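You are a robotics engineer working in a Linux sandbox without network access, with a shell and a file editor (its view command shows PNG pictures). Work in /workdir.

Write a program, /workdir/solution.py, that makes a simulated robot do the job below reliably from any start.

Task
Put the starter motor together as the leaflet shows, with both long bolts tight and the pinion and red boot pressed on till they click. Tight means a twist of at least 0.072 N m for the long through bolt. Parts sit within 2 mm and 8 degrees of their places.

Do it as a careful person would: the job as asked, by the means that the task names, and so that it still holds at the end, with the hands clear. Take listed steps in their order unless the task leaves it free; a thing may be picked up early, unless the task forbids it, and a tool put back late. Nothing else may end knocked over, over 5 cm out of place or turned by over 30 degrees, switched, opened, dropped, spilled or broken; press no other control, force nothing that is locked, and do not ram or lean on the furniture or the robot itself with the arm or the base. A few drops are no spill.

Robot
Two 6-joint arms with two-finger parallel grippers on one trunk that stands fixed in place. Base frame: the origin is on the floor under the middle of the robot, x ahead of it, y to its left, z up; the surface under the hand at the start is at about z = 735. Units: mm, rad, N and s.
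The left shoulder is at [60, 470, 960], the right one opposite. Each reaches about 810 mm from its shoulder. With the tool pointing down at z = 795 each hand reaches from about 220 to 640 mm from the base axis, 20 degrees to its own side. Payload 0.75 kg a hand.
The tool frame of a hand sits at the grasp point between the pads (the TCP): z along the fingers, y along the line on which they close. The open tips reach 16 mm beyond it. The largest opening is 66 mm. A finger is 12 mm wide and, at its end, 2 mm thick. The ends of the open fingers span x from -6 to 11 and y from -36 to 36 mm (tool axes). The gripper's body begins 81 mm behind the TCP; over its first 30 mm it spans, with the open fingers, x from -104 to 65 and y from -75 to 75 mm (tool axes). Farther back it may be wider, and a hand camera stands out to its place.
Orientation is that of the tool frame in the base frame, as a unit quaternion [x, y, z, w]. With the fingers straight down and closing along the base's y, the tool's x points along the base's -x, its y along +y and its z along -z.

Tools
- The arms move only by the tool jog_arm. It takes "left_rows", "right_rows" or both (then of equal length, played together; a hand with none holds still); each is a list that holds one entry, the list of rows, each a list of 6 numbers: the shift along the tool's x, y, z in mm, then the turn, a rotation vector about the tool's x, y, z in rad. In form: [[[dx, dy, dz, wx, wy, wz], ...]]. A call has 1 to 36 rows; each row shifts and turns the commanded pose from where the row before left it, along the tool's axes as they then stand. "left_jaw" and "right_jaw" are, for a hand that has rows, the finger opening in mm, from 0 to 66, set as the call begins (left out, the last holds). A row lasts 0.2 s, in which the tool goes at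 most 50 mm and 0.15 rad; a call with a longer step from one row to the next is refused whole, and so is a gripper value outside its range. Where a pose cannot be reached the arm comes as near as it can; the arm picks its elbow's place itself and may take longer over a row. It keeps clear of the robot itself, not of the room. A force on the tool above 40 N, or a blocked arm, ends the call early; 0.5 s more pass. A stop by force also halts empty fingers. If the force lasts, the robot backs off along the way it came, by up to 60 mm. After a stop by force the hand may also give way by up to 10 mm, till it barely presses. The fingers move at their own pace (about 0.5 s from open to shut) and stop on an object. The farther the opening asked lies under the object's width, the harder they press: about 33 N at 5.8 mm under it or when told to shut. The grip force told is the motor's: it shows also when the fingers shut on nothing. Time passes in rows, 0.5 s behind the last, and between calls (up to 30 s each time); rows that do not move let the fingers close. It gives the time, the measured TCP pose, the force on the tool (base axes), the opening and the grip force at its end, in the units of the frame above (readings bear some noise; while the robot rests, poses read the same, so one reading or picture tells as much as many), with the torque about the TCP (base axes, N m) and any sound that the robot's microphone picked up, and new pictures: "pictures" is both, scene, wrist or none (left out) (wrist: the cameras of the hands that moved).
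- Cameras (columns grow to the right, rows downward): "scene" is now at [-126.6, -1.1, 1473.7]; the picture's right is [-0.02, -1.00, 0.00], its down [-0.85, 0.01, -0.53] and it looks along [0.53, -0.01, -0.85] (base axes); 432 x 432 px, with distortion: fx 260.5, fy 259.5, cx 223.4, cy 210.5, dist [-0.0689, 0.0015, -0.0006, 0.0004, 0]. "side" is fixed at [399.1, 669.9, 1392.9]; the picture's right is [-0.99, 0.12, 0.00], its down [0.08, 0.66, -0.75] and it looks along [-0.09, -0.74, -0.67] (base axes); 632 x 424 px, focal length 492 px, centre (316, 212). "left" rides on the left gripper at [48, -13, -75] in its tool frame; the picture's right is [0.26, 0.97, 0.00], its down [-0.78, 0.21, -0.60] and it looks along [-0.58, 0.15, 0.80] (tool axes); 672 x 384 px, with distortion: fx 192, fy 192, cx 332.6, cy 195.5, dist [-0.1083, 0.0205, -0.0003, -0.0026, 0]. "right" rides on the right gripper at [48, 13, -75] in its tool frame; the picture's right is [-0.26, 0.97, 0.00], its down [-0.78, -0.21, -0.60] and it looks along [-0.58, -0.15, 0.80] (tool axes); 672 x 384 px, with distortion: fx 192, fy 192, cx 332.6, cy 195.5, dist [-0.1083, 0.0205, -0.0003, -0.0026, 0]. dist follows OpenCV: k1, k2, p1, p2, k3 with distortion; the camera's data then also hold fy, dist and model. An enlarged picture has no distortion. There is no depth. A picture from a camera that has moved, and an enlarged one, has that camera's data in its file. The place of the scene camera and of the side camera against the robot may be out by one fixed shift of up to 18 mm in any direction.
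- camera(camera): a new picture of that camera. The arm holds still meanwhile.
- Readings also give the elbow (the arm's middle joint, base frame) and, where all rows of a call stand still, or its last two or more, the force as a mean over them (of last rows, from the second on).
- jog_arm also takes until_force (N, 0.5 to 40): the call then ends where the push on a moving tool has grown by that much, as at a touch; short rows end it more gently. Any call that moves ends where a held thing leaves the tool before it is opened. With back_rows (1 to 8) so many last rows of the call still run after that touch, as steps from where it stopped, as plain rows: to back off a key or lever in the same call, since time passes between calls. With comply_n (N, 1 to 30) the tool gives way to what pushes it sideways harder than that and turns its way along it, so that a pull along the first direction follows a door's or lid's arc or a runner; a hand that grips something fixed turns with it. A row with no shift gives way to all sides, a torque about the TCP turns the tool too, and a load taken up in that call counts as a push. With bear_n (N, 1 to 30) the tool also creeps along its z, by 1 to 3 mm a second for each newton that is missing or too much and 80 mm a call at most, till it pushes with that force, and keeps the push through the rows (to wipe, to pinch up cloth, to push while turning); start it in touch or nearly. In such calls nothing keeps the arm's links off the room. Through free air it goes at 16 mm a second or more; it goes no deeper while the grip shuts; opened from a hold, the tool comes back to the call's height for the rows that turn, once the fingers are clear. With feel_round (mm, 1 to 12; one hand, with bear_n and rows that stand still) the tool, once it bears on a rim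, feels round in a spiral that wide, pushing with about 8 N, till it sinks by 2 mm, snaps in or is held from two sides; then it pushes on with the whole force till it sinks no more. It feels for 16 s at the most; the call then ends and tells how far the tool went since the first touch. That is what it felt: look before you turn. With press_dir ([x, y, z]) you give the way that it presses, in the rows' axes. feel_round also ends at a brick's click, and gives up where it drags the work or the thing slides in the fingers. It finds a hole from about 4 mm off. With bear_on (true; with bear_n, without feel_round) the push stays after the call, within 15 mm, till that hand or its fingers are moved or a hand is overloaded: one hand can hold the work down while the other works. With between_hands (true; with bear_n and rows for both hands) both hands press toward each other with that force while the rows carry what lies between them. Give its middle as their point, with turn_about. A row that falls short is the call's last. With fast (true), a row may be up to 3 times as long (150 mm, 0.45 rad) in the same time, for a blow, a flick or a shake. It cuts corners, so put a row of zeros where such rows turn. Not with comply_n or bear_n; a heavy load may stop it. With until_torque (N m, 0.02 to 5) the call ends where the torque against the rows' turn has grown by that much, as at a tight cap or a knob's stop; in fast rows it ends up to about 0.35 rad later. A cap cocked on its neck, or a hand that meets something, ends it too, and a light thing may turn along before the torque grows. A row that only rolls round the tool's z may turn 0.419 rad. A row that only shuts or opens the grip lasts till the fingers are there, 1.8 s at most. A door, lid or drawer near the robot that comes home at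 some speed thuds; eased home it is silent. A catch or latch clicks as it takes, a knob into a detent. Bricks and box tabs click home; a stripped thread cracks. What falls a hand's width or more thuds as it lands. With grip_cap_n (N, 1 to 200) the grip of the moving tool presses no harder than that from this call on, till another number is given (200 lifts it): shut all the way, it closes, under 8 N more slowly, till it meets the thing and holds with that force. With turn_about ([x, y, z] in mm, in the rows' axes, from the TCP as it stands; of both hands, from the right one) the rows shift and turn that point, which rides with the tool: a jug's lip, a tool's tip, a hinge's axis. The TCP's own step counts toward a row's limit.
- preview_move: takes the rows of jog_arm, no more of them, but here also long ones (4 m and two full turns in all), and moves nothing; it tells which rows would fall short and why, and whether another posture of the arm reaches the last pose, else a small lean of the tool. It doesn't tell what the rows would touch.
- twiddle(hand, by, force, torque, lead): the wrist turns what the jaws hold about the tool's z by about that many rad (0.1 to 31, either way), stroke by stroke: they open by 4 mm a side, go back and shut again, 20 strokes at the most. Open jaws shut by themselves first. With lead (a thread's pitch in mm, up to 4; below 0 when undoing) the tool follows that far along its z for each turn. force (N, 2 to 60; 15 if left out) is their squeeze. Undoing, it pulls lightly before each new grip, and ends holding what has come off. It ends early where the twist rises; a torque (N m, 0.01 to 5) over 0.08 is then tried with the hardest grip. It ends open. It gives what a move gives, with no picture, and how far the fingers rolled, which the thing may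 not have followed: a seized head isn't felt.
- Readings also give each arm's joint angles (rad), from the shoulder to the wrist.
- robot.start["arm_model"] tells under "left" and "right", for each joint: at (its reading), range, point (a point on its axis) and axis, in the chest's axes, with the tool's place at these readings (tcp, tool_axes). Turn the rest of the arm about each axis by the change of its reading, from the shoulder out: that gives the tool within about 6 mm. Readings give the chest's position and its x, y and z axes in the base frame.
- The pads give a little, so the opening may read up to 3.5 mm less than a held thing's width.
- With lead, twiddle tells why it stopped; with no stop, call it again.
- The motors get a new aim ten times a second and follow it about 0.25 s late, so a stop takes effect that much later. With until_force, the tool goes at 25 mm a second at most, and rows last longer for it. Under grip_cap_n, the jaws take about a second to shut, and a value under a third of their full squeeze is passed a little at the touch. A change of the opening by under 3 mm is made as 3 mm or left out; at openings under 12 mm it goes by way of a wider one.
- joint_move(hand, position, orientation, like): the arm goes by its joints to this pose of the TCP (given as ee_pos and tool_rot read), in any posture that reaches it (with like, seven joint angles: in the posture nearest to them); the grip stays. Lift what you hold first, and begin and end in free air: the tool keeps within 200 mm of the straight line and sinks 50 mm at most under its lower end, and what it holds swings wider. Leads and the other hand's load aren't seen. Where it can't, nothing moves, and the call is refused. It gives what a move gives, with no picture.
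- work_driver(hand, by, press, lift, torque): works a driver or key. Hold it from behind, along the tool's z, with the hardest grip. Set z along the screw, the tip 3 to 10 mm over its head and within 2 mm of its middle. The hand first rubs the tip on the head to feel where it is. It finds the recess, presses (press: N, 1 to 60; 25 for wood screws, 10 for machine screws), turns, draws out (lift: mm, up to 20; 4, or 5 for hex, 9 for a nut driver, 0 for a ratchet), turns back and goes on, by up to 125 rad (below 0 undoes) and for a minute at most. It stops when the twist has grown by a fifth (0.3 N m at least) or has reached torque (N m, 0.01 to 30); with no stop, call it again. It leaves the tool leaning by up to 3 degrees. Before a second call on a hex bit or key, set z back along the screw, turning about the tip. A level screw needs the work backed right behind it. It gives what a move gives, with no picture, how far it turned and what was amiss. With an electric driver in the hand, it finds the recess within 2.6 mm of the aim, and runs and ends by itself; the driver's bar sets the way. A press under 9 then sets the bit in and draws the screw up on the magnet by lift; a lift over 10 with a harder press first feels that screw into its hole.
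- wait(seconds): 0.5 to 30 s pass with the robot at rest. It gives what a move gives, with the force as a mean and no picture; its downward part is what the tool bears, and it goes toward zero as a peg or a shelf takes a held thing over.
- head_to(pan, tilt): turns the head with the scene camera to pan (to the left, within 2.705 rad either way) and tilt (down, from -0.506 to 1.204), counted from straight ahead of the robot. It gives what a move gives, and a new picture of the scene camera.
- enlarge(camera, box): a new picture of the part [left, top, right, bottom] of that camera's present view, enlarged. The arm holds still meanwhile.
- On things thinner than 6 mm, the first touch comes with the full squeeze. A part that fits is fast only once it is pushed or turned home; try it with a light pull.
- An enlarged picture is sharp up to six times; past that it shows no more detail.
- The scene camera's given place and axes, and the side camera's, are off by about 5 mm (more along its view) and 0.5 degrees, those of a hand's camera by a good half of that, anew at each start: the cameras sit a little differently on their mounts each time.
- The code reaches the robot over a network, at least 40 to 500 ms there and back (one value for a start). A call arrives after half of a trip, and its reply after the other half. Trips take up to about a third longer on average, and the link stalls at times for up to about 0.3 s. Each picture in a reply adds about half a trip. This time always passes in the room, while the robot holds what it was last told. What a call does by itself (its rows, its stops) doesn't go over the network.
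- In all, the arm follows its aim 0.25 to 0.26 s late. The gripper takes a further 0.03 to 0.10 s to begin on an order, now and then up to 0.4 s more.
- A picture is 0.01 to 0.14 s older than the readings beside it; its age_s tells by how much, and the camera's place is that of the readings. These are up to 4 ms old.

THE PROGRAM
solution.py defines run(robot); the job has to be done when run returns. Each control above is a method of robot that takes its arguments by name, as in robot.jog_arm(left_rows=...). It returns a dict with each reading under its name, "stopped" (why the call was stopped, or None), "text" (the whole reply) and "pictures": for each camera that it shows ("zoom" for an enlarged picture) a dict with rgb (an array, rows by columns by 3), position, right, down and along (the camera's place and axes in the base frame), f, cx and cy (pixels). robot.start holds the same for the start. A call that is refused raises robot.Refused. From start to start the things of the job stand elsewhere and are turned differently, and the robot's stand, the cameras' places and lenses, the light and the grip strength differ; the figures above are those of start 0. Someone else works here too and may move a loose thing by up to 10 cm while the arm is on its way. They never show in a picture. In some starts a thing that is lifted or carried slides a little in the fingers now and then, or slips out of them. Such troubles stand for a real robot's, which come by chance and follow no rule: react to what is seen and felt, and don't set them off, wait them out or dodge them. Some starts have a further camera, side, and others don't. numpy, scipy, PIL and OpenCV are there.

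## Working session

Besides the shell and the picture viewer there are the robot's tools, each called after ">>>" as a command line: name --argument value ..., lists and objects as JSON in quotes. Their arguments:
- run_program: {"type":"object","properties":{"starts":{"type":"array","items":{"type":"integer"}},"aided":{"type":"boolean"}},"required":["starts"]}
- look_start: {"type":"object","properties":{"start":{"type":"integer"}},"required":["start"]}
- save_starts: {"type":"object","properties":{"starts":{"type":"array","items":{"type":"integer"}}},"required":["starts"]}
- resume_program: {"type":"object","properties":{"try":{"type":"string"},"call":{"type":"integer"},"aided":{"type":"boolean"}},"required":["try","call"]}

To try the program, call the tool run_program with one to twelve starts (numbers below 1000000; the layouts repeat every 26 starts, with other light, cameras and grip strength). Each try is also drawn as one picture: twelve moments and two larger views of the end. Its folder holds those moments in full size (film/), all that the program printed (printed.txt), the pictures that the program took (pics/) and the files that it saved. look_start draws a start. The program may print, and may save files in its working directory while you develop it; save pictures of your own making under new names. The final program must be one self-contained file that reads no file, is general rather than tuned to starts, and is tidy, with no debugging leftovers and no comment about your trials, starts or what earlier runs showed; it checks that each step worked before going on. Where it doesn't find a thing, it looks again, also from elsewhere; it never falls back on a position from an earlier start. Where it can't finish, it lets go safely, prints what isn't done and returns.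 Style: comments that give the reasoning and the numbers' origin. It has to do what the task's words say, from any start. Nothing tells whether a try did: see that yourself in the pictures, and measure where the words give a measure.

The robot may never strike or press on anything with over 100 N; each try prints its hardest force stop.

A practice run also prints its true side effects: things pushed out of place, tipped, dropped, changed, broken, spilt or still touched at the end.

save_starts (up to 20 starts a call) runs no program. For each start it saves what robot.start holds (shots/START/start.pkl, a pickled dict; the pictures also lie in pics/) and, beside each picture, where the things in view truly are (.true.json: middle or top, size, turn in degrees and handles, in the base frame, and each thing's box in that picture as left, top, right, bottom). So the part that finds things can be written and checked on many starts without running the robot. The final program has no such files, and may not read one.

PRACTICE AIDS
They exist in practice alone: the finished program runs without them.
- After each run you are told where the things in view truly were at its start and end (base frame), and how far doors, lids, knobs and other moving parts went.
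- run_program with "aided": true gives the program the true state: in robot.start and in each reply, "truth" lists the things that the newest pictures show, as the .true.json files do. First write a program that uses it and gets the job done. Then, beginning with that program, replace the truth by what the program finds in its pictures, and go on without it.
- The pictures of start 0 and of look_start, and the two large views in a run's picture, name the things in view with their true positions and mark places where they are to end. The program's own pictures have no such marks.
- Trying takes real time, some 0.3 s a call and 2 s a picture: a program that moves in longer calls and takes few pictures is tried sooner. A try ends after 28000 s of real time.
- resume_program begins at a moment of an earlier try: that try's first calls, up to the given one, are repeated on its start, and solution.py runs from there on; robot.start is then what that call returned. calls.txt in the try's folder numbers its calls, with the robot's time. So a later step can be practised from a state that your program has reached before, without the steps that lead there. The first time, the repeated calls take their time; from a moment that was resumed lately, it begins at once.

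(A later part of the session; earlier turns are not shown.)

```bash
cd /workdir; cat src/a_geom.py src/b_shapes.py src/c_view.py
```

```text
import contextlib
import functools
import itertools
import math
from typing import NamedTuple

import cv2
import numpy as np
from scipy.optimize import least_squares
from scipy.spatial import ConvexHull
from scipy.spatial.transform import Rotation

# ---------------------------------------------------------------------------
# Poses: 4 x 4 matrices, lengths in mm
# ---------------------------------------------------------------------------

X, Y, Z = np.eye(3)
DEG = math.pi / 180


def unit(v):
    v = np.asarray(v, float)
    return v / (np.linalg.norm(v, axis=-1, keepdims=True) + 1e-12)


def rot(vector):
    return cv2.Rodrigues(np.asarray(vector, float))[0]


def rotvec(matrix):
    return Rotation.from_matrix(matrix).as_rotvec()


def pose(position=(0, 0, 0), axes=np.eye(3)):
    T = np.eye(4)
    T[:3, :3] = axes
    T[:3, 3] = position
    return T


def inv(T):
    return pose(-T[:3, :3].T @ T[:3, 3], T[:3, :3].T)


def apply(T, points):
    return np.asarray(points, float) @ T[:3, :3].T + T[:3, 3]


def spin(angle):
    return pose(axes=rot(Z * angle))


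def up(height):
    return pose(Z * height)


def nudge(T, step):
    """T shifted by step[:3] and turned about its own origin by step[3:]."""
    return pose(T[:3, 3] + step[:3], rot(step[3:]) @ T[:3, :3])


def gap(A, B):
    """The step that takes A to B."""
    return np.r_[B[:3, 3] - A[:3, 3], rotvec(B[:3, :3] @ A[:3, :3].T)]


def angle_between(a, b):
    return math.atan2(np.linalg.norm(np.cross(a, b)), np.dot(a, b))


def align(a, b):
    """The least rotation that takes direction a to direction b."""
    axis = np.cross(a, b)
    if np.linalg.norm(axis) < 1e-9:
        axis = np.cross(a, X if abs(a[0]) < 0.9 else Y)
    return rot(unit(axis) * angle_between(a, b))


def wrap(angle, period=2 * math.pi):
    return (angle + period / 2) % period - period / 2


def heading(T):
    return math.atan2(T[1, 0], T[0, 0])


# ---------------------------------------------------------------------------
# Solid models: they tell which edges a camera sees
# ---------------------------------------------------------------------------

class Lathe:
    """A solid of revolution about local z. The profile is a list of (r, z)
    corners; a third entry 0 marks a corner that shows no sharp edge."""

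    def __init__(self, profile, at=(0, 0)):
        self.at = np.array([at[0], at[1], 0.0])
        self.corners = np.array([(*c, 1)[:3] for c in profile], float)
        self.start = self.corners[:, :2]
        self.span = np.roll(self.start, -1, 0) - self.start
        real = self.start[:, 0] + self.start[:, 0] + self.span[:, 0] > 0
        self.start, self.span = self.start[real], self.span[real]
        r, z = self.corners[:, 0].max(), self.corners[:, 1]
        self.bounds = self.at + list(itertools.product((-r, r), (-r, r), (z.min(), z.max())))

    def edges(self, eye, pitch):
        """Points and tangents on the corner circles and the outlines of the walls."""
        points, tangents = [], []
        for r, z, sharp in self.corners:
            if sharp and r > 0:
                n = max(10, int(2 * math.pi * r / pitch))
                a = (np.arange(n) + 0.5) * 2 * math.pi / n
                points.append(np.c_[r * np.cos(a), r * np.sin(a), np.full(n, z)])
                tangents.append(np.c_[-np.sin(a), np.cos(a), np.zeros(n)])
        e = eye - self.at
        for (r, z), (dr, dz) in zip(self.start, self.span):
            if abs(dz) < 1.1:
                continue
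            c = (r + (e[2] - z) * dr / dz) / (math.hypot(e[0], e[1]) + 1e-9)
            if abs(c) < 0.97:
                n = max(2, int(math.hypot(dr, dz) / pitch))
                s = (np.arange(n) + 0.5) / n
                for a in math.atan2(e[1], e[0]) + np.array([-1, 1]) * math.acos(c):
                    out = np.array([math.cos(a), math.sin(a), 0])
                    points.append(np.outer(r + s * dr, out) + np.outer(z + s * dz, Z))
                    tangents.append(np.tile(unit(dr * out + dz * Z), (n, 1)))
        if not points:
            return np.zeros((0, 3)), np.zeros((0, 3))
        return np.vstack(points) + self.at, np.vstack(tangents)

    def hit(self, eye, rays):
        """For each ray eye + t * ray, the first t > 0 on the surface, else inf."""
        e = eye - self.at
        (r, z), (dr, dz) = self.start.T, self.span.T
        rr = (rays[:, :2] ** 2).sum(1)[:, None]
        er = (rays[:, :2] @ e[:2])[:, None]
        ee = e[:2] @ e[:2]
        rz = rays[:, 2:] + 1e-12
        flat = np.abs(dz) < 1e-9
        t = (z[flat] - e[2]) / rz
        s = (np.sqrt(np.maximum(ee + 2 * er * t + rr * t * t, 0)) - r[flat]) / dr[flat]
        found = [np.where((s >= 0) & (s <= 1) & (t > 0), t, np.inf)]
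        r, z, dz, slope = r[~flat], z[~flat], dz[~flat], dr[~flat] / dz[~flat]
        r0, r1 = r + slope * (e[2] - z), slope * rz
        a, b, c = rr - r1 * r1 + 1e-12, er - r0 * r1, ee - r0 * r0
        square = b * b - a * c
        root = np.sqrt(np.maximum(square, 0))
        for t in ((-b - root) / a, (-b + root) / a):
            s = (e[2] + t * rz - z) / dz
            found.append(np.where((square > 0) & (s >= 0) & (s <= 1) & (t > 0), t, np.inf))
        return np.hstack(found).min(1)

    def cloud(self, pitch):
        """Points all over the surface."""
        rings = []
        for start, span in zip(self.start, self.span):
            n = math.ceil(np.linalg.norm(span) / pitch)
            for r, z in start + np.outer(np.arange(n + 1) / max(n, 1), span):
                a = np.linspace(0, 2 * math.pi, math.ceil(2 * math.pi * r / pitch) + 1, endpoint=False)
                rings.append(np.c_[r * np.cos(a), r * np.sin(a), np.full(len(a), z)])
        return np.vstack(rings) + self.at


class Hull:
    """A convex solid, given by its corners."""

    def __init__(self, corners, drawn=True):
        hull = ConvexHull(np.asarray(corners, float))
        self.corners, self.bounds, self.faces = hull.points, hull.points, hull.simplices
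        self.planes = np.unique(hull.equations.round(5), axis=0)
        self.lines, self.creases = [], []  # sharp edges; blunt ones, which only show in outline
        for i, near in enumerate(hull.neighbors if drawn else []):
            for k, j in enumerate(near):
                line, planes = hull.points[np.delete(hull.simplices[i], k)], hull.equations[[i, j]]
                if i < j and planes[0, :3] @ planes[1, :3] < 0.68:
                    self.lines.append(line)
                elif i < j and planes[0, :3] @ planes[1, :3] < 0.999:
                    self.creases.append((line, planes))

    def edges(self, eye, pitch):
        points, tangents = [np.zeros((0, 3))], [np.zeros((0, 3))]
        for a, b in self.lines + [line for line, planes in self.creases if np.prod(planes @ [*eye, 1]) < 0]:
            n = max(1, int(np.linalg.norm(b - a) / pitch))
            points.append(a + np.outer((np.arange(n) + 0.5) / n, b - a))
            tangents.append(np.tile(unit(b - a), (n, 1)))
        return np.vstack(points), np.vstack(tangents)

    def hit(self, eye, rays):
        rate = rays @ self.planes[:, :3].T + 1e-12
        t = -(self.planes[:, :3] @ eye + self.planes[:, 3]) / rate
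        enter = np.where(rate < 0, t, -np.inf).max(1)
        leave = np.where(rate > 0, t, np.inf).min(1)
        return np.where((enter < leave) & (enter > 0), enter, np.inf)

    def cloud(self, pitch):
        points = []
        for a, b, c in self.corners[self.faces]:
            n = math.ceil(max(np.linalg.norm([a - b, b - c, c - a], axis=1)) / pitch)
            i, j = np.triu_indices(n + 1)
            points.append(a + np.outer(i / n, b - a) + np.outer((n - j) / n, c - a))
        return np.vstack(points)

    def distance(self, points):
        """How far the points lie outside (a little too small off the corners)."""
        return (points @ self.planes[:, :3].T + self.planes[:, 3]).max(1)


class Placed:
    """A solid at the pose T, so that several parts can be fitted as one body. T may also squash it."""

    def __init__(self, solid, T):
        self.solid, self.T, self.back = solid, T, np.linalg.inv(T)

    def edges(self, eye, pitch):
        points, tangents = self.solid.edges(apply(self.back, eye), pitch)
        return apply(self.T, points), tangents @ self.T[:3, :3].T

    def hit(self, eye, rays):
        return self.solid.hit(apply(self.back, eye), rays @ self.back[:3, :3].T)


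def prism(outline, z0, z1, drawn=True):
    return Hull([(x, y, z) for x, y in outline for z in (z0, z1)], drawn)


def box(x0, x1, y0, y1, z0, z1, drawn=True):
    return prism([(x0, y0), (x1, y0), (x1, y1), (x0, y1)], z0, z1, drawn)


def circle(r, z, at=(0, 0)):
    """A mark or shallow hole: only its outline counts."""
    return Lathe([(r, z - 0.01), (r + 0.01, z, 0), (r, z, 0)], at)


def surface(solids, pitch=2.5):
    points = np.vstack([solid.cloud(pitch) for solid in solids])
    return points[np.unique((points / (0.5 * pitch)).round(), axis=0, return_index=True)[1]]


def depth_along(bodies, eye, rays):
    """First hit of each ray on any of the bodies: (solids, pose) pairs."""
    t = np.full(len(rays), np.inf)
    for solids, T in bodies:
        local_eye, local_rays = apply(inv(T), eye), rays @ T[:3, :3]
        for solid in solids:
            t = np.minimum(t, solid.hit(local_eye, local_rays))
    return t


def visible_edges(solids, T, view, pitch, others=()):
    """The edge points and tangents (model frame) of a body that the view shows."""
    eye = apply(inv(T), view.eye)
    points, tangents = map(np.vstack, zip(*(s.edges(eye, pitch) for s in solids)))
    world = apply(T, points)
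    keep = view.shows(world, 3)
    points, tangents, world = points[keep], tangents[keep], world[keep]
    rays = world - view.eye
    reach = np.linalg.norm(rays, axis=1)
    # A ray that grazes a round wall meets it a little before the outline: try
    # a ray 0.12 mm to either side, and take the point if either gets there.
    side = unit(np.cross(rays, tangents @ T[:3, :3].T))
    own = [depth_along([(solids, T)], view.eye, rays + k * 0.12 * side) for k in (-1, 1)]
    keep = np.maximum(*own) > 1 - 0.3 / reach
    # What other bodies hide is known less well, so keep 0.8 mm from their outlines.
    others = [*others, *view.near]
    if others:
        for k in (-1, 1):
            keep[keep] = depth_along(others, view.eye, (rays + k * 0.8 * side)[keep]) > 1 - 1.0 / reach[keep]
    # Circles that are seen edge on crowd their points into one line; it counts only once.
    cells = (view.project(world[keep]) / (0.7 * pitch * view.scale(T[:3, 3]))).round()
    keep[keep] = np.isin(np.arange(len(cells)), np.unique(cells, axis=0, return_index=True)[1])
    return points[keep], tangents[keep]


# ---------------------------------------------------------------------------
# Pictures, and fitting a model's edges to them
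# ---------------------------------------------------------------------------

def camera_pose(picture):
    axes = np.c_[picture["right"], picture["down"], picture["along"]]
    return pose(picture["position"], Rotation.from_matrix(axes).as_matrix())


class View:
    """A picture and the pose T of the camera that took it."""

    def __init__(self, picture, T=None):
        self.rgb = picture["rgb"]
        self.height, self.width = self.rgb.shape[:2]
        self.f = np.array([picture["f"], picture.get("fy", picture["f"])], float)
        self.centre = np.array([picture["cx"], picture["cy"]], float)
        self.dist = picture.get("dist")
        self.T = camera_pose(picture) if T is None else T
        self.near = []  # the bodies that ride with the camera and hide things from it
        self._slopes = {}

    @property
    def eye(self):
        return self.T[:3, 3]

    @property
    def matrix(self):
        return np.array([[self.f[0], 0, self.centre[0]], [0, self.f[1], self.centre[1]], [0, 0, 1]])

    def reduced(self, factor):
        """The same view with fewer pixels."""
        rgb = cv2.resize(self.rgb, None, fx=factor, fy=factor, interpolation=cv2.INTER_AREA)
        (f, fy), (cx, cy) = self.f * factor, (self.centre + 0.5) * factor - 0.5
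        view = View({"rgb": rgb, "f": f, "fy": fy, "cx": cx, "cy": cy, "dist": self.dist}, self.T)
        view.near = self.near
        return view

    def project(self, points):
        local = (np.asarray(points, float) - self.eye) @ self.T[:3, :3]
        xy = local[..., :2] / np.maximum(local[..., 2:], 1e-3)
        if self.dist is not None:
            k1, k2, p1, p2, k3 = self.dist
            x, y = xy[..., 0], xy[..., 1]
            r2 = np.minimum(x * x + y * y, 6.0)
            g = 1 + r2 * (k1 + r2 * (k2 + r2 * k3))
            xy = np.stack([x * g + 2 * p1 * x * y + p2 * (r2 + 2 * x * x),
                           y * g + p1 * (r2 + 2 * y * y) + 2 * p2 * x * y], -1)
        return xy * self.f + self.centre

    def rays(self, pixels):
        xy = (np.asarray(pixels, float).reshape(-1, 2) - self.centre) / self.f
        if self.dist is not None:
            xy = cv2.undistortPoints(xy[:, None], np.eye(3), np.asarray(self.dist, float))[:, 0]
        return unit(np.c_[xy, np.ones(len(xy))] @ self.T[:3, :3].T)

    def at_height(self, pixels, z):
        rays = self.rays(pixels)
        return self.eye + rays * (z - self.eye[2]) / rays[:, 2:]

    def mask(self, body, others=()):
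        """The pixels that show this body."""
        solids, T = body
        corners = self.project(apply(T, np.vstack([solid.bounds for solid in solids])))
        low, high = (np.clip(c, 0, [self.width, self.height]).astype(int) for c in (corners.min(0), corners.max(0) + 1))
        pixels = np.stack(np.meshgrid(*map(np.arange, low, high)), -1).reshape(-1, 2)
        rays = self.rays(pixels)
        seen = pixels[depth_along([body], self.eye, rays) < depth_along(others, self.eye, rays)]
        mask = np.zeros((self.height, self.width), bool)
        mask[seen[:, 1], seen[:, 0]] = True
        return mask

    def shows(self, points, margin=0):
        u, v = np.moveaxis(self.project(points), -1, 0)
        ahead = (np.asarray(points, float) - self.eye) @ self.T[:3, 2] > 5
        return ahead & (u >= margin) & (v >= margin) & (u < self.width - 1 - margin) & (v < self.height - 1 - margin)

    def scale(self, point):
        """Pixels per mm at a point."""
        return self.f[0] / max((point - self.eye) @ self.T[:3, 2], 5.0)

    def slopes(self, blur):
        """The colour gradient as a tensor (xx, xy, yy). It is taken against the level midway between
        an edge's two sides, so that neither its size nor its place depends on the light. Colour
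        counts double, since shading and wood grain change brightness more than hue."""
        if blur not in self._slopes:
            image, window = cv2.GaussianBlur(self.rgb.astype(np.float32), (0, 0), blur), np.ones((int(8 * blur) + 1,) * 2)
            level = cv2.blur((cv2.dilate(image, window) + cv2.erode(image, window)) / 2 + 25, (3, 3))
            gx, gy = (cv2.Scharr(image, cv2.CV_32F, *d) * (blur / 32) / level for d in ((1, 0), (0, 1)))
            gx, gy = (2 * g - g.mean(2, keepdims=True) for g in (gx, gy))
            self._slopes[blur] = np.dstack([(gx * gx).mean(2), (gx * gy).mean(2), (gy * gy).mean(2)])
        return self._slopes[blur]

    def strength(self, pixels, normals, blur):
        """How much the picture changes across edges with these normals, less
        what it changes along them. pixels: (edges, trials, 2)."""
        pixels = pixels.astype(np.float32)
        t = cv2.remap(self.slopes(blur), pixels[..., 0], pixels[..., 1], cv2.INTER_LINEAR)
        nx, ny = normals[:, :1].astype(np.float32), normals[:, 1:].astype(np.float32)
        across = t[..., 0] * nx * nx + 2 * t[..., 1] * nx * ny + t[..., 2] * ny * ny
        along = t[..., 0] + t[..., 2] - across
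        return np.sqrt(np.maximum(across - 4 * along, 0))


# A step of some 7 % in brightness gives this strength; grain stays well under it.
EDGE_LEVEL = 0.025
# A model laid on the wrong thing finds about this share of its edges.
CHANCE = 0.2


def edge_pixels(view, T, points, tangents):
    world = apply(T, points)
    pixels = view.project(world)
    run = unit(view.project(world + 0.05 * tangents @ T[:3, :3].T) - pixels)
    return pixels, np.c_[-run[:, 1], run[:, 0]]


def saturate(strength):
    return strength ** 2 / (strength ** 2 + EDGE_LEVEL ** 2)


def nearest_edges(view, pixels, normals, reach, blur):
    """For each edge point: the offset along its normal to the likeliest edge
    in the picture within about `reach` pixels, and a weight for it."""
    offsets = np.arange(-math.ceil(2.5 * reach + 1), math.ceil(2.5 * reach + 1) + 0.1, 0.5)
    s = view.strength(pixels[:, None] + offsets[None, :, None] * normals[:, None], normals, blur)
    left, mid, right = s[:, :-2], s[:, 1:-1], s[:, 2:]
    peak = (mid > left) & (mid >= right)
    where = offsets[1:-1] + 0.25 * (left - right) / np.minimum(left - 2 * mid + right, -1e-9) * peak
    weight = peak * saturate(mid) * np.exp(-0.5 * (where / reach) ** 2)
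    total = weight.sum(1) + 1e-9
    return (weight * where).sum(1) / total, total / (total + 0.3)


def best_shift(view, pixels, normals, radius, step, blur):
    """The shift of the whole outline that lays it best on edges, and its score."""
    ticks = np.arange(-math.ceil(radius / step), math.ceil(radius / step) + 1) * step
    shifts = np.stack(np.meshgrid(ticks, ticks), -1).reshape(-1, 2)
    shifts = shifts[np.linalg.norm(shifts, axis=1) <= radius + step / 2][:32000]
    score = saturate(view.strength(pixels[:, None] + shifts[None], normals, blur)).mean(0)
    return shifts[score.argmax()], score.max()


def pixel_jacobian(view, world, normals, pivot):
    """How far each edge point moves along its normal for each part of a step."""
    base = view.project(world)
    gradient = np.stack([((view.project(world + 0.01 * d) - base) * normals).sum(1) for d in (X, Y, Z)], 1) / 0.01
    return np.hstack([gradient, np.cross(world - pivot, gradient)])


class Fit(NamedTuple):
    T: np.ndarray
    share: float  # of the model's visible edges, found in the picture
    length: float  # of those edges, in pixels
    covariance: np.ndarray

    @property
    def evidence(self):
        """Edges found count for the pose, edges missed against it."""
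        return (self.share - CHANCE) * self.length


def fit_edges(solids, T, views, spread, others=(), start=4.0, anchor=None):
    """Refine the pose T of a body on the edges in the views. spread: how far
    (3 mm, 3 rad, along the world's axes) the pose may lie from the anchor; start: how many pixels."""
    anchor = T if anchor is None else anchor
    prior = np.diag(1 / np.square(spread)) if np.ndim(spread) == 1 else np.linalg.inv(spread)
    reaches = [r for r in (12.0, 8.0, 5.5, 4.0, 2.8, 2.0, 1.4, 1.0) if r <= start] + [0.8]
    for stage, reach in enumerate(reaches):
        if stage % 3 == 0:
            edges = [visible_edges(solids, T, v, 3 / v.scale(T[:3, 3]), others) for v in views]
        for _ in range(2):
            H, g, found = prior.copy(), prior @ gap(T, anchor), np.zeros(0)
            for view, (points, tangents) in zip(views, edges):
                if len(points) < 8:
                    continue
                pixels, normals = edge_pixels(view, T, points, tangents)
                offset, weight = nearest_edges(view, pixels, normals, reach, 1.0 if reach < 3 else 2.0)
                J = pixel_jacobian(view, apply(T, points), normals, T[:3, 3])
                # Neighbouring points err together, so each counts as if 1.5 px unsure.
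                w = weight / max(1.5, reach) ** 2
                H += J.T @ (J * w[:, None])
                g += J.T @ (w * offset)
                found = np.r_[found, weight]
            T = nudge(T, np.linalg.solve(H, g))
    return Fit(T, found.sum() / max(len(found), 1), 3 * len(found), np.linalg.inv(H))


def slide_to_edges(solids, T, view, radius, others=()):
    """Move T across the line of sight, by up to radius mm, to where its edges fit best."""
    scale = view.scale(T[:3, 3])
    points, tangents = visible_edges(solids, T, view, 5 / scale, others)
    if len(points) < 8:
        return T, -np.inf
    every = max(1, len(points) // 250)
    pixels, normals = edge_pixels(view, T, points[::every], tangents[::every])
    step = max(1.5, radius * scale / 30)
    shift, score = best_shift(view, pixels, normals, radius * scale, step, 2.0 if step < 3 else 3.0)
    centre = apply(T, points.mean(0))
    old, new = view.rays([view.project(centre), view.project(centre) + shift])
    return nudge(T, np.r_[(new - old) * np.linalg.norm(centre - view.eye), 0, 0, 0]), (score - 1.5 * CHANCE) * len(points)


def match(solids, guesses, view, doubt, spread, others, keep=2, start=8):
    """The best fit that comes of these guesses, each up to `doubt` mm off across the view."""
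    slid = sorted((slide_to_edges(solids, T, view, doubt, others) for T in guesses), key=lambda s: -s[1])
    best = max((fit_edges(solids, T, [view], spread, others, start) for T, _ in slid[:keep]), key=lambda fit: fit.evidence)
    return fit_edges(solids, best.T, [view], spread, others, 2)
```

```bash
cd /workdir; cat src/d_hand.py src/e_arm.py
```

```text
# ---------------------------------------------------------------------------
# The hand's shape in the tool frame, measured on pictures of it
# ---------------------------------------------------------------------------

TIP = 16.0  # the fingertips' z
TIP_MIDDLE = 3.5  # the x of the middle of their 10 mm edge
# Cross sections of a finger: z, x from and to, y from and to (outward from the tip's inner face).
FINGER_SECTIONS = [(TIP, -1.5, 8.5, -0.12, 1.65), (-4, -8.5, 12.43, 1.84, 10.54), (-26, -17, 17.5, 3.9, 20),
                   (-33, -20, 22, 4.6, 23), (-45, -26, 30, 5.5, 27), (-56, -23, 24, 4, 27), (-78, -21, 21, 3, 26)]
PALM = [box(-25, 23, -77, 77, -110, -77, False),  # the rail that the fingers run on
        box(20, 69, -26, 26, -102, -67, False),  # the camera
        box(-108, -20, -28, 28, -155, -81, False),  # an empty camera mount
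        box(-38, 38, -42, 42, -240, -105, False)]  # motors and wrist


@functools.lru_cache(maxsize=64)
def finger_pair(opening):
    solids = []
    for side in (-1, 1):
        for first, last in ((0, 1), (1, 2), (2, 6)):
            corners = [(x, side * (opening / 2 + y), z) for z, x0, x1, y0, y1 in FINGER_SECTIONS[first:last + 1]
                       for x in (x1, x0) for y in (y0, y1)]
            solids.append(Hull(corners, False))
            if first == 0:
                # The edges near the tip that the hand's camera sees.
                solids[-1].lines = [solids[-1].corners[[a, b]] for a, b in ((0, 2), (0, 1), (2, 6), (1, 5), (0, 4))]
    return solids


def fingers(opening):
    return finger_pair(round(opening, 1))


def hand_axes(yaw, tilt, roll=0.0):
    """Tool axes with the fingers down and the camera looking along yaw; tilt
    leans the fingers toward yaw, roll leans them sideways."""
    return rot(Z * yaw) @ rot(-Y * tilt) @ rot(X * roll) @ np.diag([-1.0, 1.0, -1.0])


# ---------------------------------------------------------------------------
# One arm: its kinematics, their errors, and moves that allow for joint friction
# ---------------------------------------------------------------------------

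MOVING_JOINTS = [0, 1, 3, 4, 5, 6]  # the model's third joint is rigid
WAIST, SHOULDER, ELBOW, FOREARM, PITCH, ROLL = range(6)
UPPER_ARM, LOWER_ARM, HAND_LENGTH = 306.0, 300.0, 200.0  # from the arm model
STRETCH = 597.0  # shoulder to wrist: the elbow is then still bent by 20 degrees
# How far the true arm may differ from the read one: offset, sag and play of the six joints (rad;
# the makers speak of 2 to 6 degrees), a shift of the whole arm (mm), and the hand's seat (mm, rad).
ERROR_SPREAD = np.r_[0.02, 0.015, 0.015, 0.04, 0.03, 0.06, [0.01] * 6, [0.004] * 6, [15] * 3, [1] * 3, [0.005] * 3]
STIFFNESS = np.array([143, 220, 340, 62, 148, 8]) * 1e3  # of the joints, N mm per rad; from pressing on the bench


class Trouble(Exception):
    """A step did not go as it should."""


class Lost(Trouble):
    """The motor is not where it was last seen."""


class Stopped(Trouble):
    """The robot ended a move early."""


class Arm:
    """Joint angles q are always as the motors read them. The true hand lies
    where `true_pose` puts it, once `errors` has been calibrated."""

    def __init__(self, robot, side):
        self.robot, self.side = robot, side
        model = robot.start["arm_model"][side]
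        chest = pose(robot.start["chest position"], np.array(robot.start["chest axes"]).T)
        self.rest = np.array(model["at"])[MOVING_JOINTS]
        self.limits = np.array(model["range"])[MOVING_JOINTS]
        self.points = apply(chest, np.array(model["point"])[MOVING_JOINTS])
        self.axes = unit(np.array(model["axis"])[MOVING_JOINTS] @ chest[:3, :3].T)
        self.home = chest @ pose(model["tcp"], Rotation.from_matrix(np.array(model["tool_axes"]).T).as_matrix())
        self.errors = np.zeros(len(ERROR_SPREAD))
        self.drift = np.zeros(6)  # what `dead_band` has learned of this arm
        self.hold, self.clicks = None, 0
        self.take(robot.start)
        self.aim, self.aim_known = self.read, False
        self.lens = robot.start["pictures"][side]
        self.mount = self.told_mount = inv(self.read) @ camera_pose(self.lens)

    # -- kinematics

    def forward(self, q, jacobian=False):
        R, t, axes, points = np.eye(3), np.zeros(3), [], []
        for axis, point, turn in zip(self.axes, self.points, q - self.rest):
            axes.append(R @ axis)
            points.append(R @ point + t)
            step = rot(axis * turn)
            t, R = t + R @ (point - step @ point), R @ step
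        T = pose(t, R) @ self.home
        if not jacobian:
            return T
        axes, arms = np.array(axes).T, (T[:3, 3] - np.array(points)).T
        return T, np.vstack([axes[[1, 2, 0]] * arms[[2, 0, 1]] - axes[[2, 0, 1]] * arms[[1, 2, 0]], axes])

    def inverse(self, T, q):
        """The angles near q at which the model gives T; None if it is out of reach."""
        scale = np.array([1, 1, 1, HAND_LENGTH, HAND_LENGTH, HAND_LENGTH])
        q = np.array(q, float)
        for _ in range(40):
            now, J = self.forward(q, True)
            miss, J = gap(now, T) * scale, J * scale[:, None]
            if np.abs(miss).max() < 0.01:
                return q
            step = np.linalg.solve(J.T @ J + np.eye(6), J.T @ miss)
            q += step * min(1, 0.3 / np.abs(step).max())
        return None

    def offsets(self, q, errors):
        """True minus read joint angles: a fixed part, and sag and play under the hand's weight."""
        T, J = self.forward(q, True)
        x, y = -0.5 * HAND_LENGTH * T[:2, 2]
        lever = J[2] + J[3] * y - J[4] * x
        return errors[:6] + errors[6:12] * lever / 400 + errors[12:18] * np.tanh(lever / 15)

    def true_pose(self, q, errors=None):
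        e = self.errors if errors is None else errors
        return pose(e[18:21]) @ self.forward(q + self.offsets(q, e)) @ pose(e[21:24], rot(e[24:27]))

    def solve(self, T, near=None):
        """The read angles that bring the true hand to T: next to `near`, or else with the elbow up."""
        e = self.errors
        T = pose(-e[18:21]) @ T @ inv(pose(e[21:24], rot(e[24:27])))
        if near is None:
            was, new = (wrist_of(P) - self.points[SHOULDER] for P in (self.home, T))
            swing = wrap(math.atan2(new[1], new[0]) - math.atan2(was[1], was[0]))
            near = np.array([self.rest[WAIST] + swing * self.axes[WAIST, 2], 0.6, 1.4, 0, 1.0, 0])
            near[ROLL] = heading(inv(self.forward(near)) @ T) * (self.axes[ROLL] @ self.home[:3, 2])
        true = self.inverse(T, near + self.offsets(near, e))
        if true is None:
            raise Trouble(f"the {self.side} arm cannot reach")
        return true - self.offsets(true - self.offsets(near, e), e)

    @property
    def shoulder(self):
        return self.points[SHOULDER] + self.errors[18:21]

    def strain(self, T):
        """For an array of tool poses: about 0 if easy, more near the arm's limits, inf beyond them."""
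        fingers_way, reach = T[..., :3, 2], wrist_of(T) - self.shoulder
        d = np.linalg.norm(reach, axis=-1)
        slope = np.arcsin(reach[..., 2] / d) - np.arccos(
            np.clip((d * d + LOWER_ARM ** 2 - UPPER_ARM ** 2) / (2 * d * LOWER_ARM), -1, 1))
        forearm = unit(reach * [1, 1, 0]) * np.cos(slope)[..., None] + Z * np.sin(slope)[..., None]
        hinge = unit(np.cross(forearm, fingers_way))
        pitch, roll, twist = (np.arccos(np.clip((a * b).sum(-1), -1, 1)) for a, b in (
            (forearm, fingers_way), (hinge, T[..., :3, 1]), (hinge, unit(np.cross(Z, reach)))))
        # The straighter the elbow, the less exactly the hand comes to rest.
        cost = (np.maximum(d - 520, 0) / 25) ** 2 + (np.maximum(np.abs(pitch - 1.1) - 0.5, 0) / 0.15) ** 2
        # The wrist locks up when straight, and the hand meets the forearm when bent far.
        able = (d < STRETCH) & (d > 260) & (pitch > 0.3) & (pitch < 1.8) & (roll < 2.75) & (twist < 1.5)
        return np.where(able, cost + (roll / 2) ** 4 + twist ** 2, np.inf)

    def within_reach(self, T):
        """T, drawn toward the shoulder as far as it has to be."""
        reach = wrist_of(T) - self.shoulder
        excess = np.linalg.norm(reach[:2]) - math.sqrt(max(STRETCH ** 2 - reach[2] ** 2, 0))
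        return pose(-unit(reach * [1, 1, 0]) * max(excess, 0)) @ T

    # -- readings and pictures

    def take(self, reply):
        def get(name):
            return np.array(reply[f"{self.side}_{name}"], float)

        self.reply = reply
        self.clicks += any(sound in str(reply.get("heard")) for sound in ("snap", "click"))
        self.read = pose(get("ee_pos"), Rotation.from_quat(get("tool_rot")).as_matrix())
        # Angles and orientation are good to 0.7 mrad, the position to 0.05 mm: weigh them so.
        angles = get("joint angles")[MOVING_JOINTS]
        T, J = self.forward(angles, True)
        weight = np.repeat([7e-4 / 0.05, 1], 3) ** 2
        self.q = angles + np.linalg.solve(J.T * weight @ J + np.eye(6), J.T * weight @ gap(T, self.read))
        self.force, self.width, self.squeeze = get("contact_force"), float(get("grip_width")), float(get("grip_force"))
        return reply

    @property
    def tool(self):
        return self.true_pose(self.q)

    @property
    def rolled(self):
        """How far the wrist is rolled about the tool's z."""
        return self.q[ROLL] * np.sign(self.axes[ROLL] @ self.home[:3, 2])

    def view_of(self, picture):
        q = self.inverse(camera_pose(picture) @ inv(self.told_mount), self.q)
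        self.q = self.q if q is None else q
        view = View(picture, self.tool @ self.mount)
        view.q, view.tool, view.near = self.q, self.tool, [(fingers(self.width), self.tool)]
        return view

    def look(self, points):
        """A picture, enlarged to just hold these points."""
        frame = zoom_frame(View(self.lens, self.tool @ self.mount), points)
        return self.view_of(self.robot.enlarge(camera=self.side, box=frame)["pictures"]["zoom"])

    # -- moves

    def play(self, commands, jaw=None, **options):
        """Command these joint angles, one row each."""
        if jaw is not None:
            options[f"{self.side}_jaw"] = float(np.clip(jaw, 0, 66))
        rows = []
        for q in commands:
            start = self.aim
            whole = gap(start, self.forward(q))
            parts = max(1, math.ceil(np.linalg.norm(whole[:3]) / 49), math.ceil(np.linalg.norm(whole[3:]) / 0.148))
            for k in range(parts):
                step = inv(self.aim) @ nudge(start, whole * (k + 1) / parts)
                # The robot reads rows to 0.1 mm and 0.1 mrad; its aim is the sum of what it read.
                shift, turn = step[:3, 3].round(1), rotvec(step[:3, :3]).round(4)
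                self.aim = self.aim @ pose(shift, rot(turn))
                rows.append([*shift.tolist(), *turn.tolist()])
        self.send(rows, **options)

    def send(self, rows, **options):
        for first in range(0, len(rows), 36):
            try:
                self.take(self.robot.jog_arm(**{f"{self.side}_rows": [rows[first:first + 36]]}, **options))
            except self.robot.Refused as refusal:
                self.lose_aim()
                raise Trouble(f"a move was refused: {refusal}")
            if self.reply["stopped"] or "out of reach" in self.reply["text"]:
                self.lose_aim()
                raise Stopped(f"the {self.side} arm stopped: {self.reply['stopped'] or 'out of reach'}")

    def lose_aim(self):
        """The robot has set the aim itself, to about where the hand is."""
        self.aim, self.aim_known = self.read, False

    def find_aim(self):
        """Only joint_move sets the aim outright: send it to where the hand already is."""
        if not self.aim_known:
            aim = self.forward(self.q + self.dead_band(self.q)[0])
            place, turn = aim[:3, 3].round(1), Rotation.from_matrix(aim[:3, :3]).as_quat().round(4)
            try:
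                self.take(self.robot.joint_move(hand=self.side, position=place.tolist(), orientation=turn.tolist()))
            except self.robot.Refused:
                return
            self.aim, self.aim_known = pose(place, Rotation.from_quat(turn).as_matrix()), True

    def dead_band(self, q):
        """A joint stays put while its command lies within `friction` of its angle plus `sag`.
        The figures (mrad) come from moving each joint to and fro at several reaches."""
        T, J = self.forward(q, True)
        reach = np.linalg.norm((T[:3, 3] - 150 * T[:3, 2] - self.points[SHOULDER])[:2])
        sag = np.array([0, 2.9 - 0.059 * reach, -4.7, 0, -1.3, 0]) + [0, 0, 0, 0.03, 0.035, 0] * J[2]
        friction = np.array([2.3, 7 + 0.0272 * reach, 6, 2.1, 4, 2.4])
        return sag / 1000 + self.drift, friction / 1000

    def follow(self, angles, free=True, **options):
        """Take the joints through these angles, each command leading its joint by the
        friction. The last row takes the lead off again, or the joints would creep on."""
        self.find_aim()
        start, last, way, commands = self.q, self.q, np.zeros(6), []
        for q in angles:
            moves = np.abs(q - last) > 6e-4
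            way, last = np.where(moves, np.sign(q - last), way), np.where(moves, q, last)
            sag, friction = self.dead_band(q)
            commands.append(q + sag + way * friction)
        self.play(commands + commands[-1:] * 2 + [angles[-1] + sag], **options)
        if free:
            slid = np.abs(self.q - start) > 0.012
            self.drift = np.clip(self.drift + 0.15 * slid * np.clip(angles[-1] - self.q, -0.005, 0.005), -0.01, 0.01)

    def line(self, T, start=None, pace=12.0):
        """Joint angles along the straight way to T."""
        q = self.q if start is None else start
        begin = self.true_pose(q)
        whole, angles = gap(begin, T), []
        for share in eased(max(np.linalg.norm(whole[:3]) / pace, np.linalg.norm(whole[3:]) / 0.08)):
            q = self.solve(nudge(begin, whole * share), q)
            angles.append(q)
        return angles

    def sweep(self, start, end):
        """Joint angles along the even turn of all joints from start to end."""
        way = np.linalg.norm(self.forward(end)[:3, 3] - self.forward(start)[:3, 3])
        return [start + (end - start) * share for share in eased(max(way / 32, np.abs(end - start).max() / 0.1))]

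    def go(self, T, pace=12.0, **options):
        self.follow(self.line(T, pace=pace), **options)

    def bear(self, push, rows=3):
        """Press straight down from where the hand is. Each joint's command is set off by what
        the push will bend it, so the hand stays put; friction takes up some 7 N of the push."""
        self.find_aim()
        lever = self.forward(self.q, True)[1][2]
        self.play([self.q + self.dead_band(self.q)[0] - lever * push / STIFFNESS] * rows)

    def roll(self, angle, pace=0.41, **options):
        """Turn the hand about its own axis, all else at rest."""
        count = max(math.ceil(abs(angle) / pace), 1)
        step = round(angle / count, 4)
        self.aim = self.aim @ spin(step * count)
        self.send([[0, 0, 0, 0, 0, step]] * count, **options)

    def set_jaw(self, opening, rows=3, **options):
        self.send([[0] * 6] * rows, **{f"{self.side}_jaw": opening}, **options)

    def settle(self, T, point, across, along, tries):
        """Bring a point of the hand to where it lies for the tool pose T. Each call lands
        about 0.45 mm off at random, so it may take a few; the demands ease off as they go."""
        steady = np.zeros(3)
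        for count, ease in enumerate(np.linspace(1, 1.6, tries)):
            miss = apply(T, point) - apply(self.tool, point)
            turned = np.abs(gap(self.tool, T)[3:]).max()
            if math.hypot(*miss[:2]) < across * ease and abs(miss[2]) < along * ease and turned < DEG * ease:
                return
            # What stays of the miss from call to call is made up for.
            steady = np.clip(steady + 0.25 * miss * (count > 0), -1.2, 1.2)
            self.go(pose(steady) @ T)


def wrist_of(T):
    return T[..., :3, 3] - HAND_LENGTH * T[..., :3, 2]


def eased(steps):
    """Shares of a way of so many full steps, starting and ending gently."""
    if steps < 0.6:
        return np.ones(1)
    n = math.ceil(steps) + 2
    speed = np.minimum(np.minimum(np.arange(n) + 1, n - np.arange(n) - 0.4), 2.5)
    return np.cumsum(speed) / speed.sum()


def zoom_frame(view, points):
    """The box in the camera's whole field that holds the points, in the field's own shape."""
    pixels = view.project(points)
    size = np.array([view.width, view.height])
    low, high = np.clip(pixels.min(0), 0, size), np.clip(pixels.max(0), 0, size)
    half = size * np.clip(((high - low) / size).max(), 1 / 6, 1) / 2
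    middle = np.clip((low + high) / 2, half, size - half)
    return [int(round(v)) for v in (*(middle - half), *(middle + half))]


CUBE_DIRECTIONS = unit([d for d in itertools.product((-1, 0, 1), repeat=3) if any(d)])


def ball(centre, radius):
    """Points that stand for a ball, to frame a picture with."""
    return np.asarray(centre) + radius * CUBE_DIRECTIONS
```

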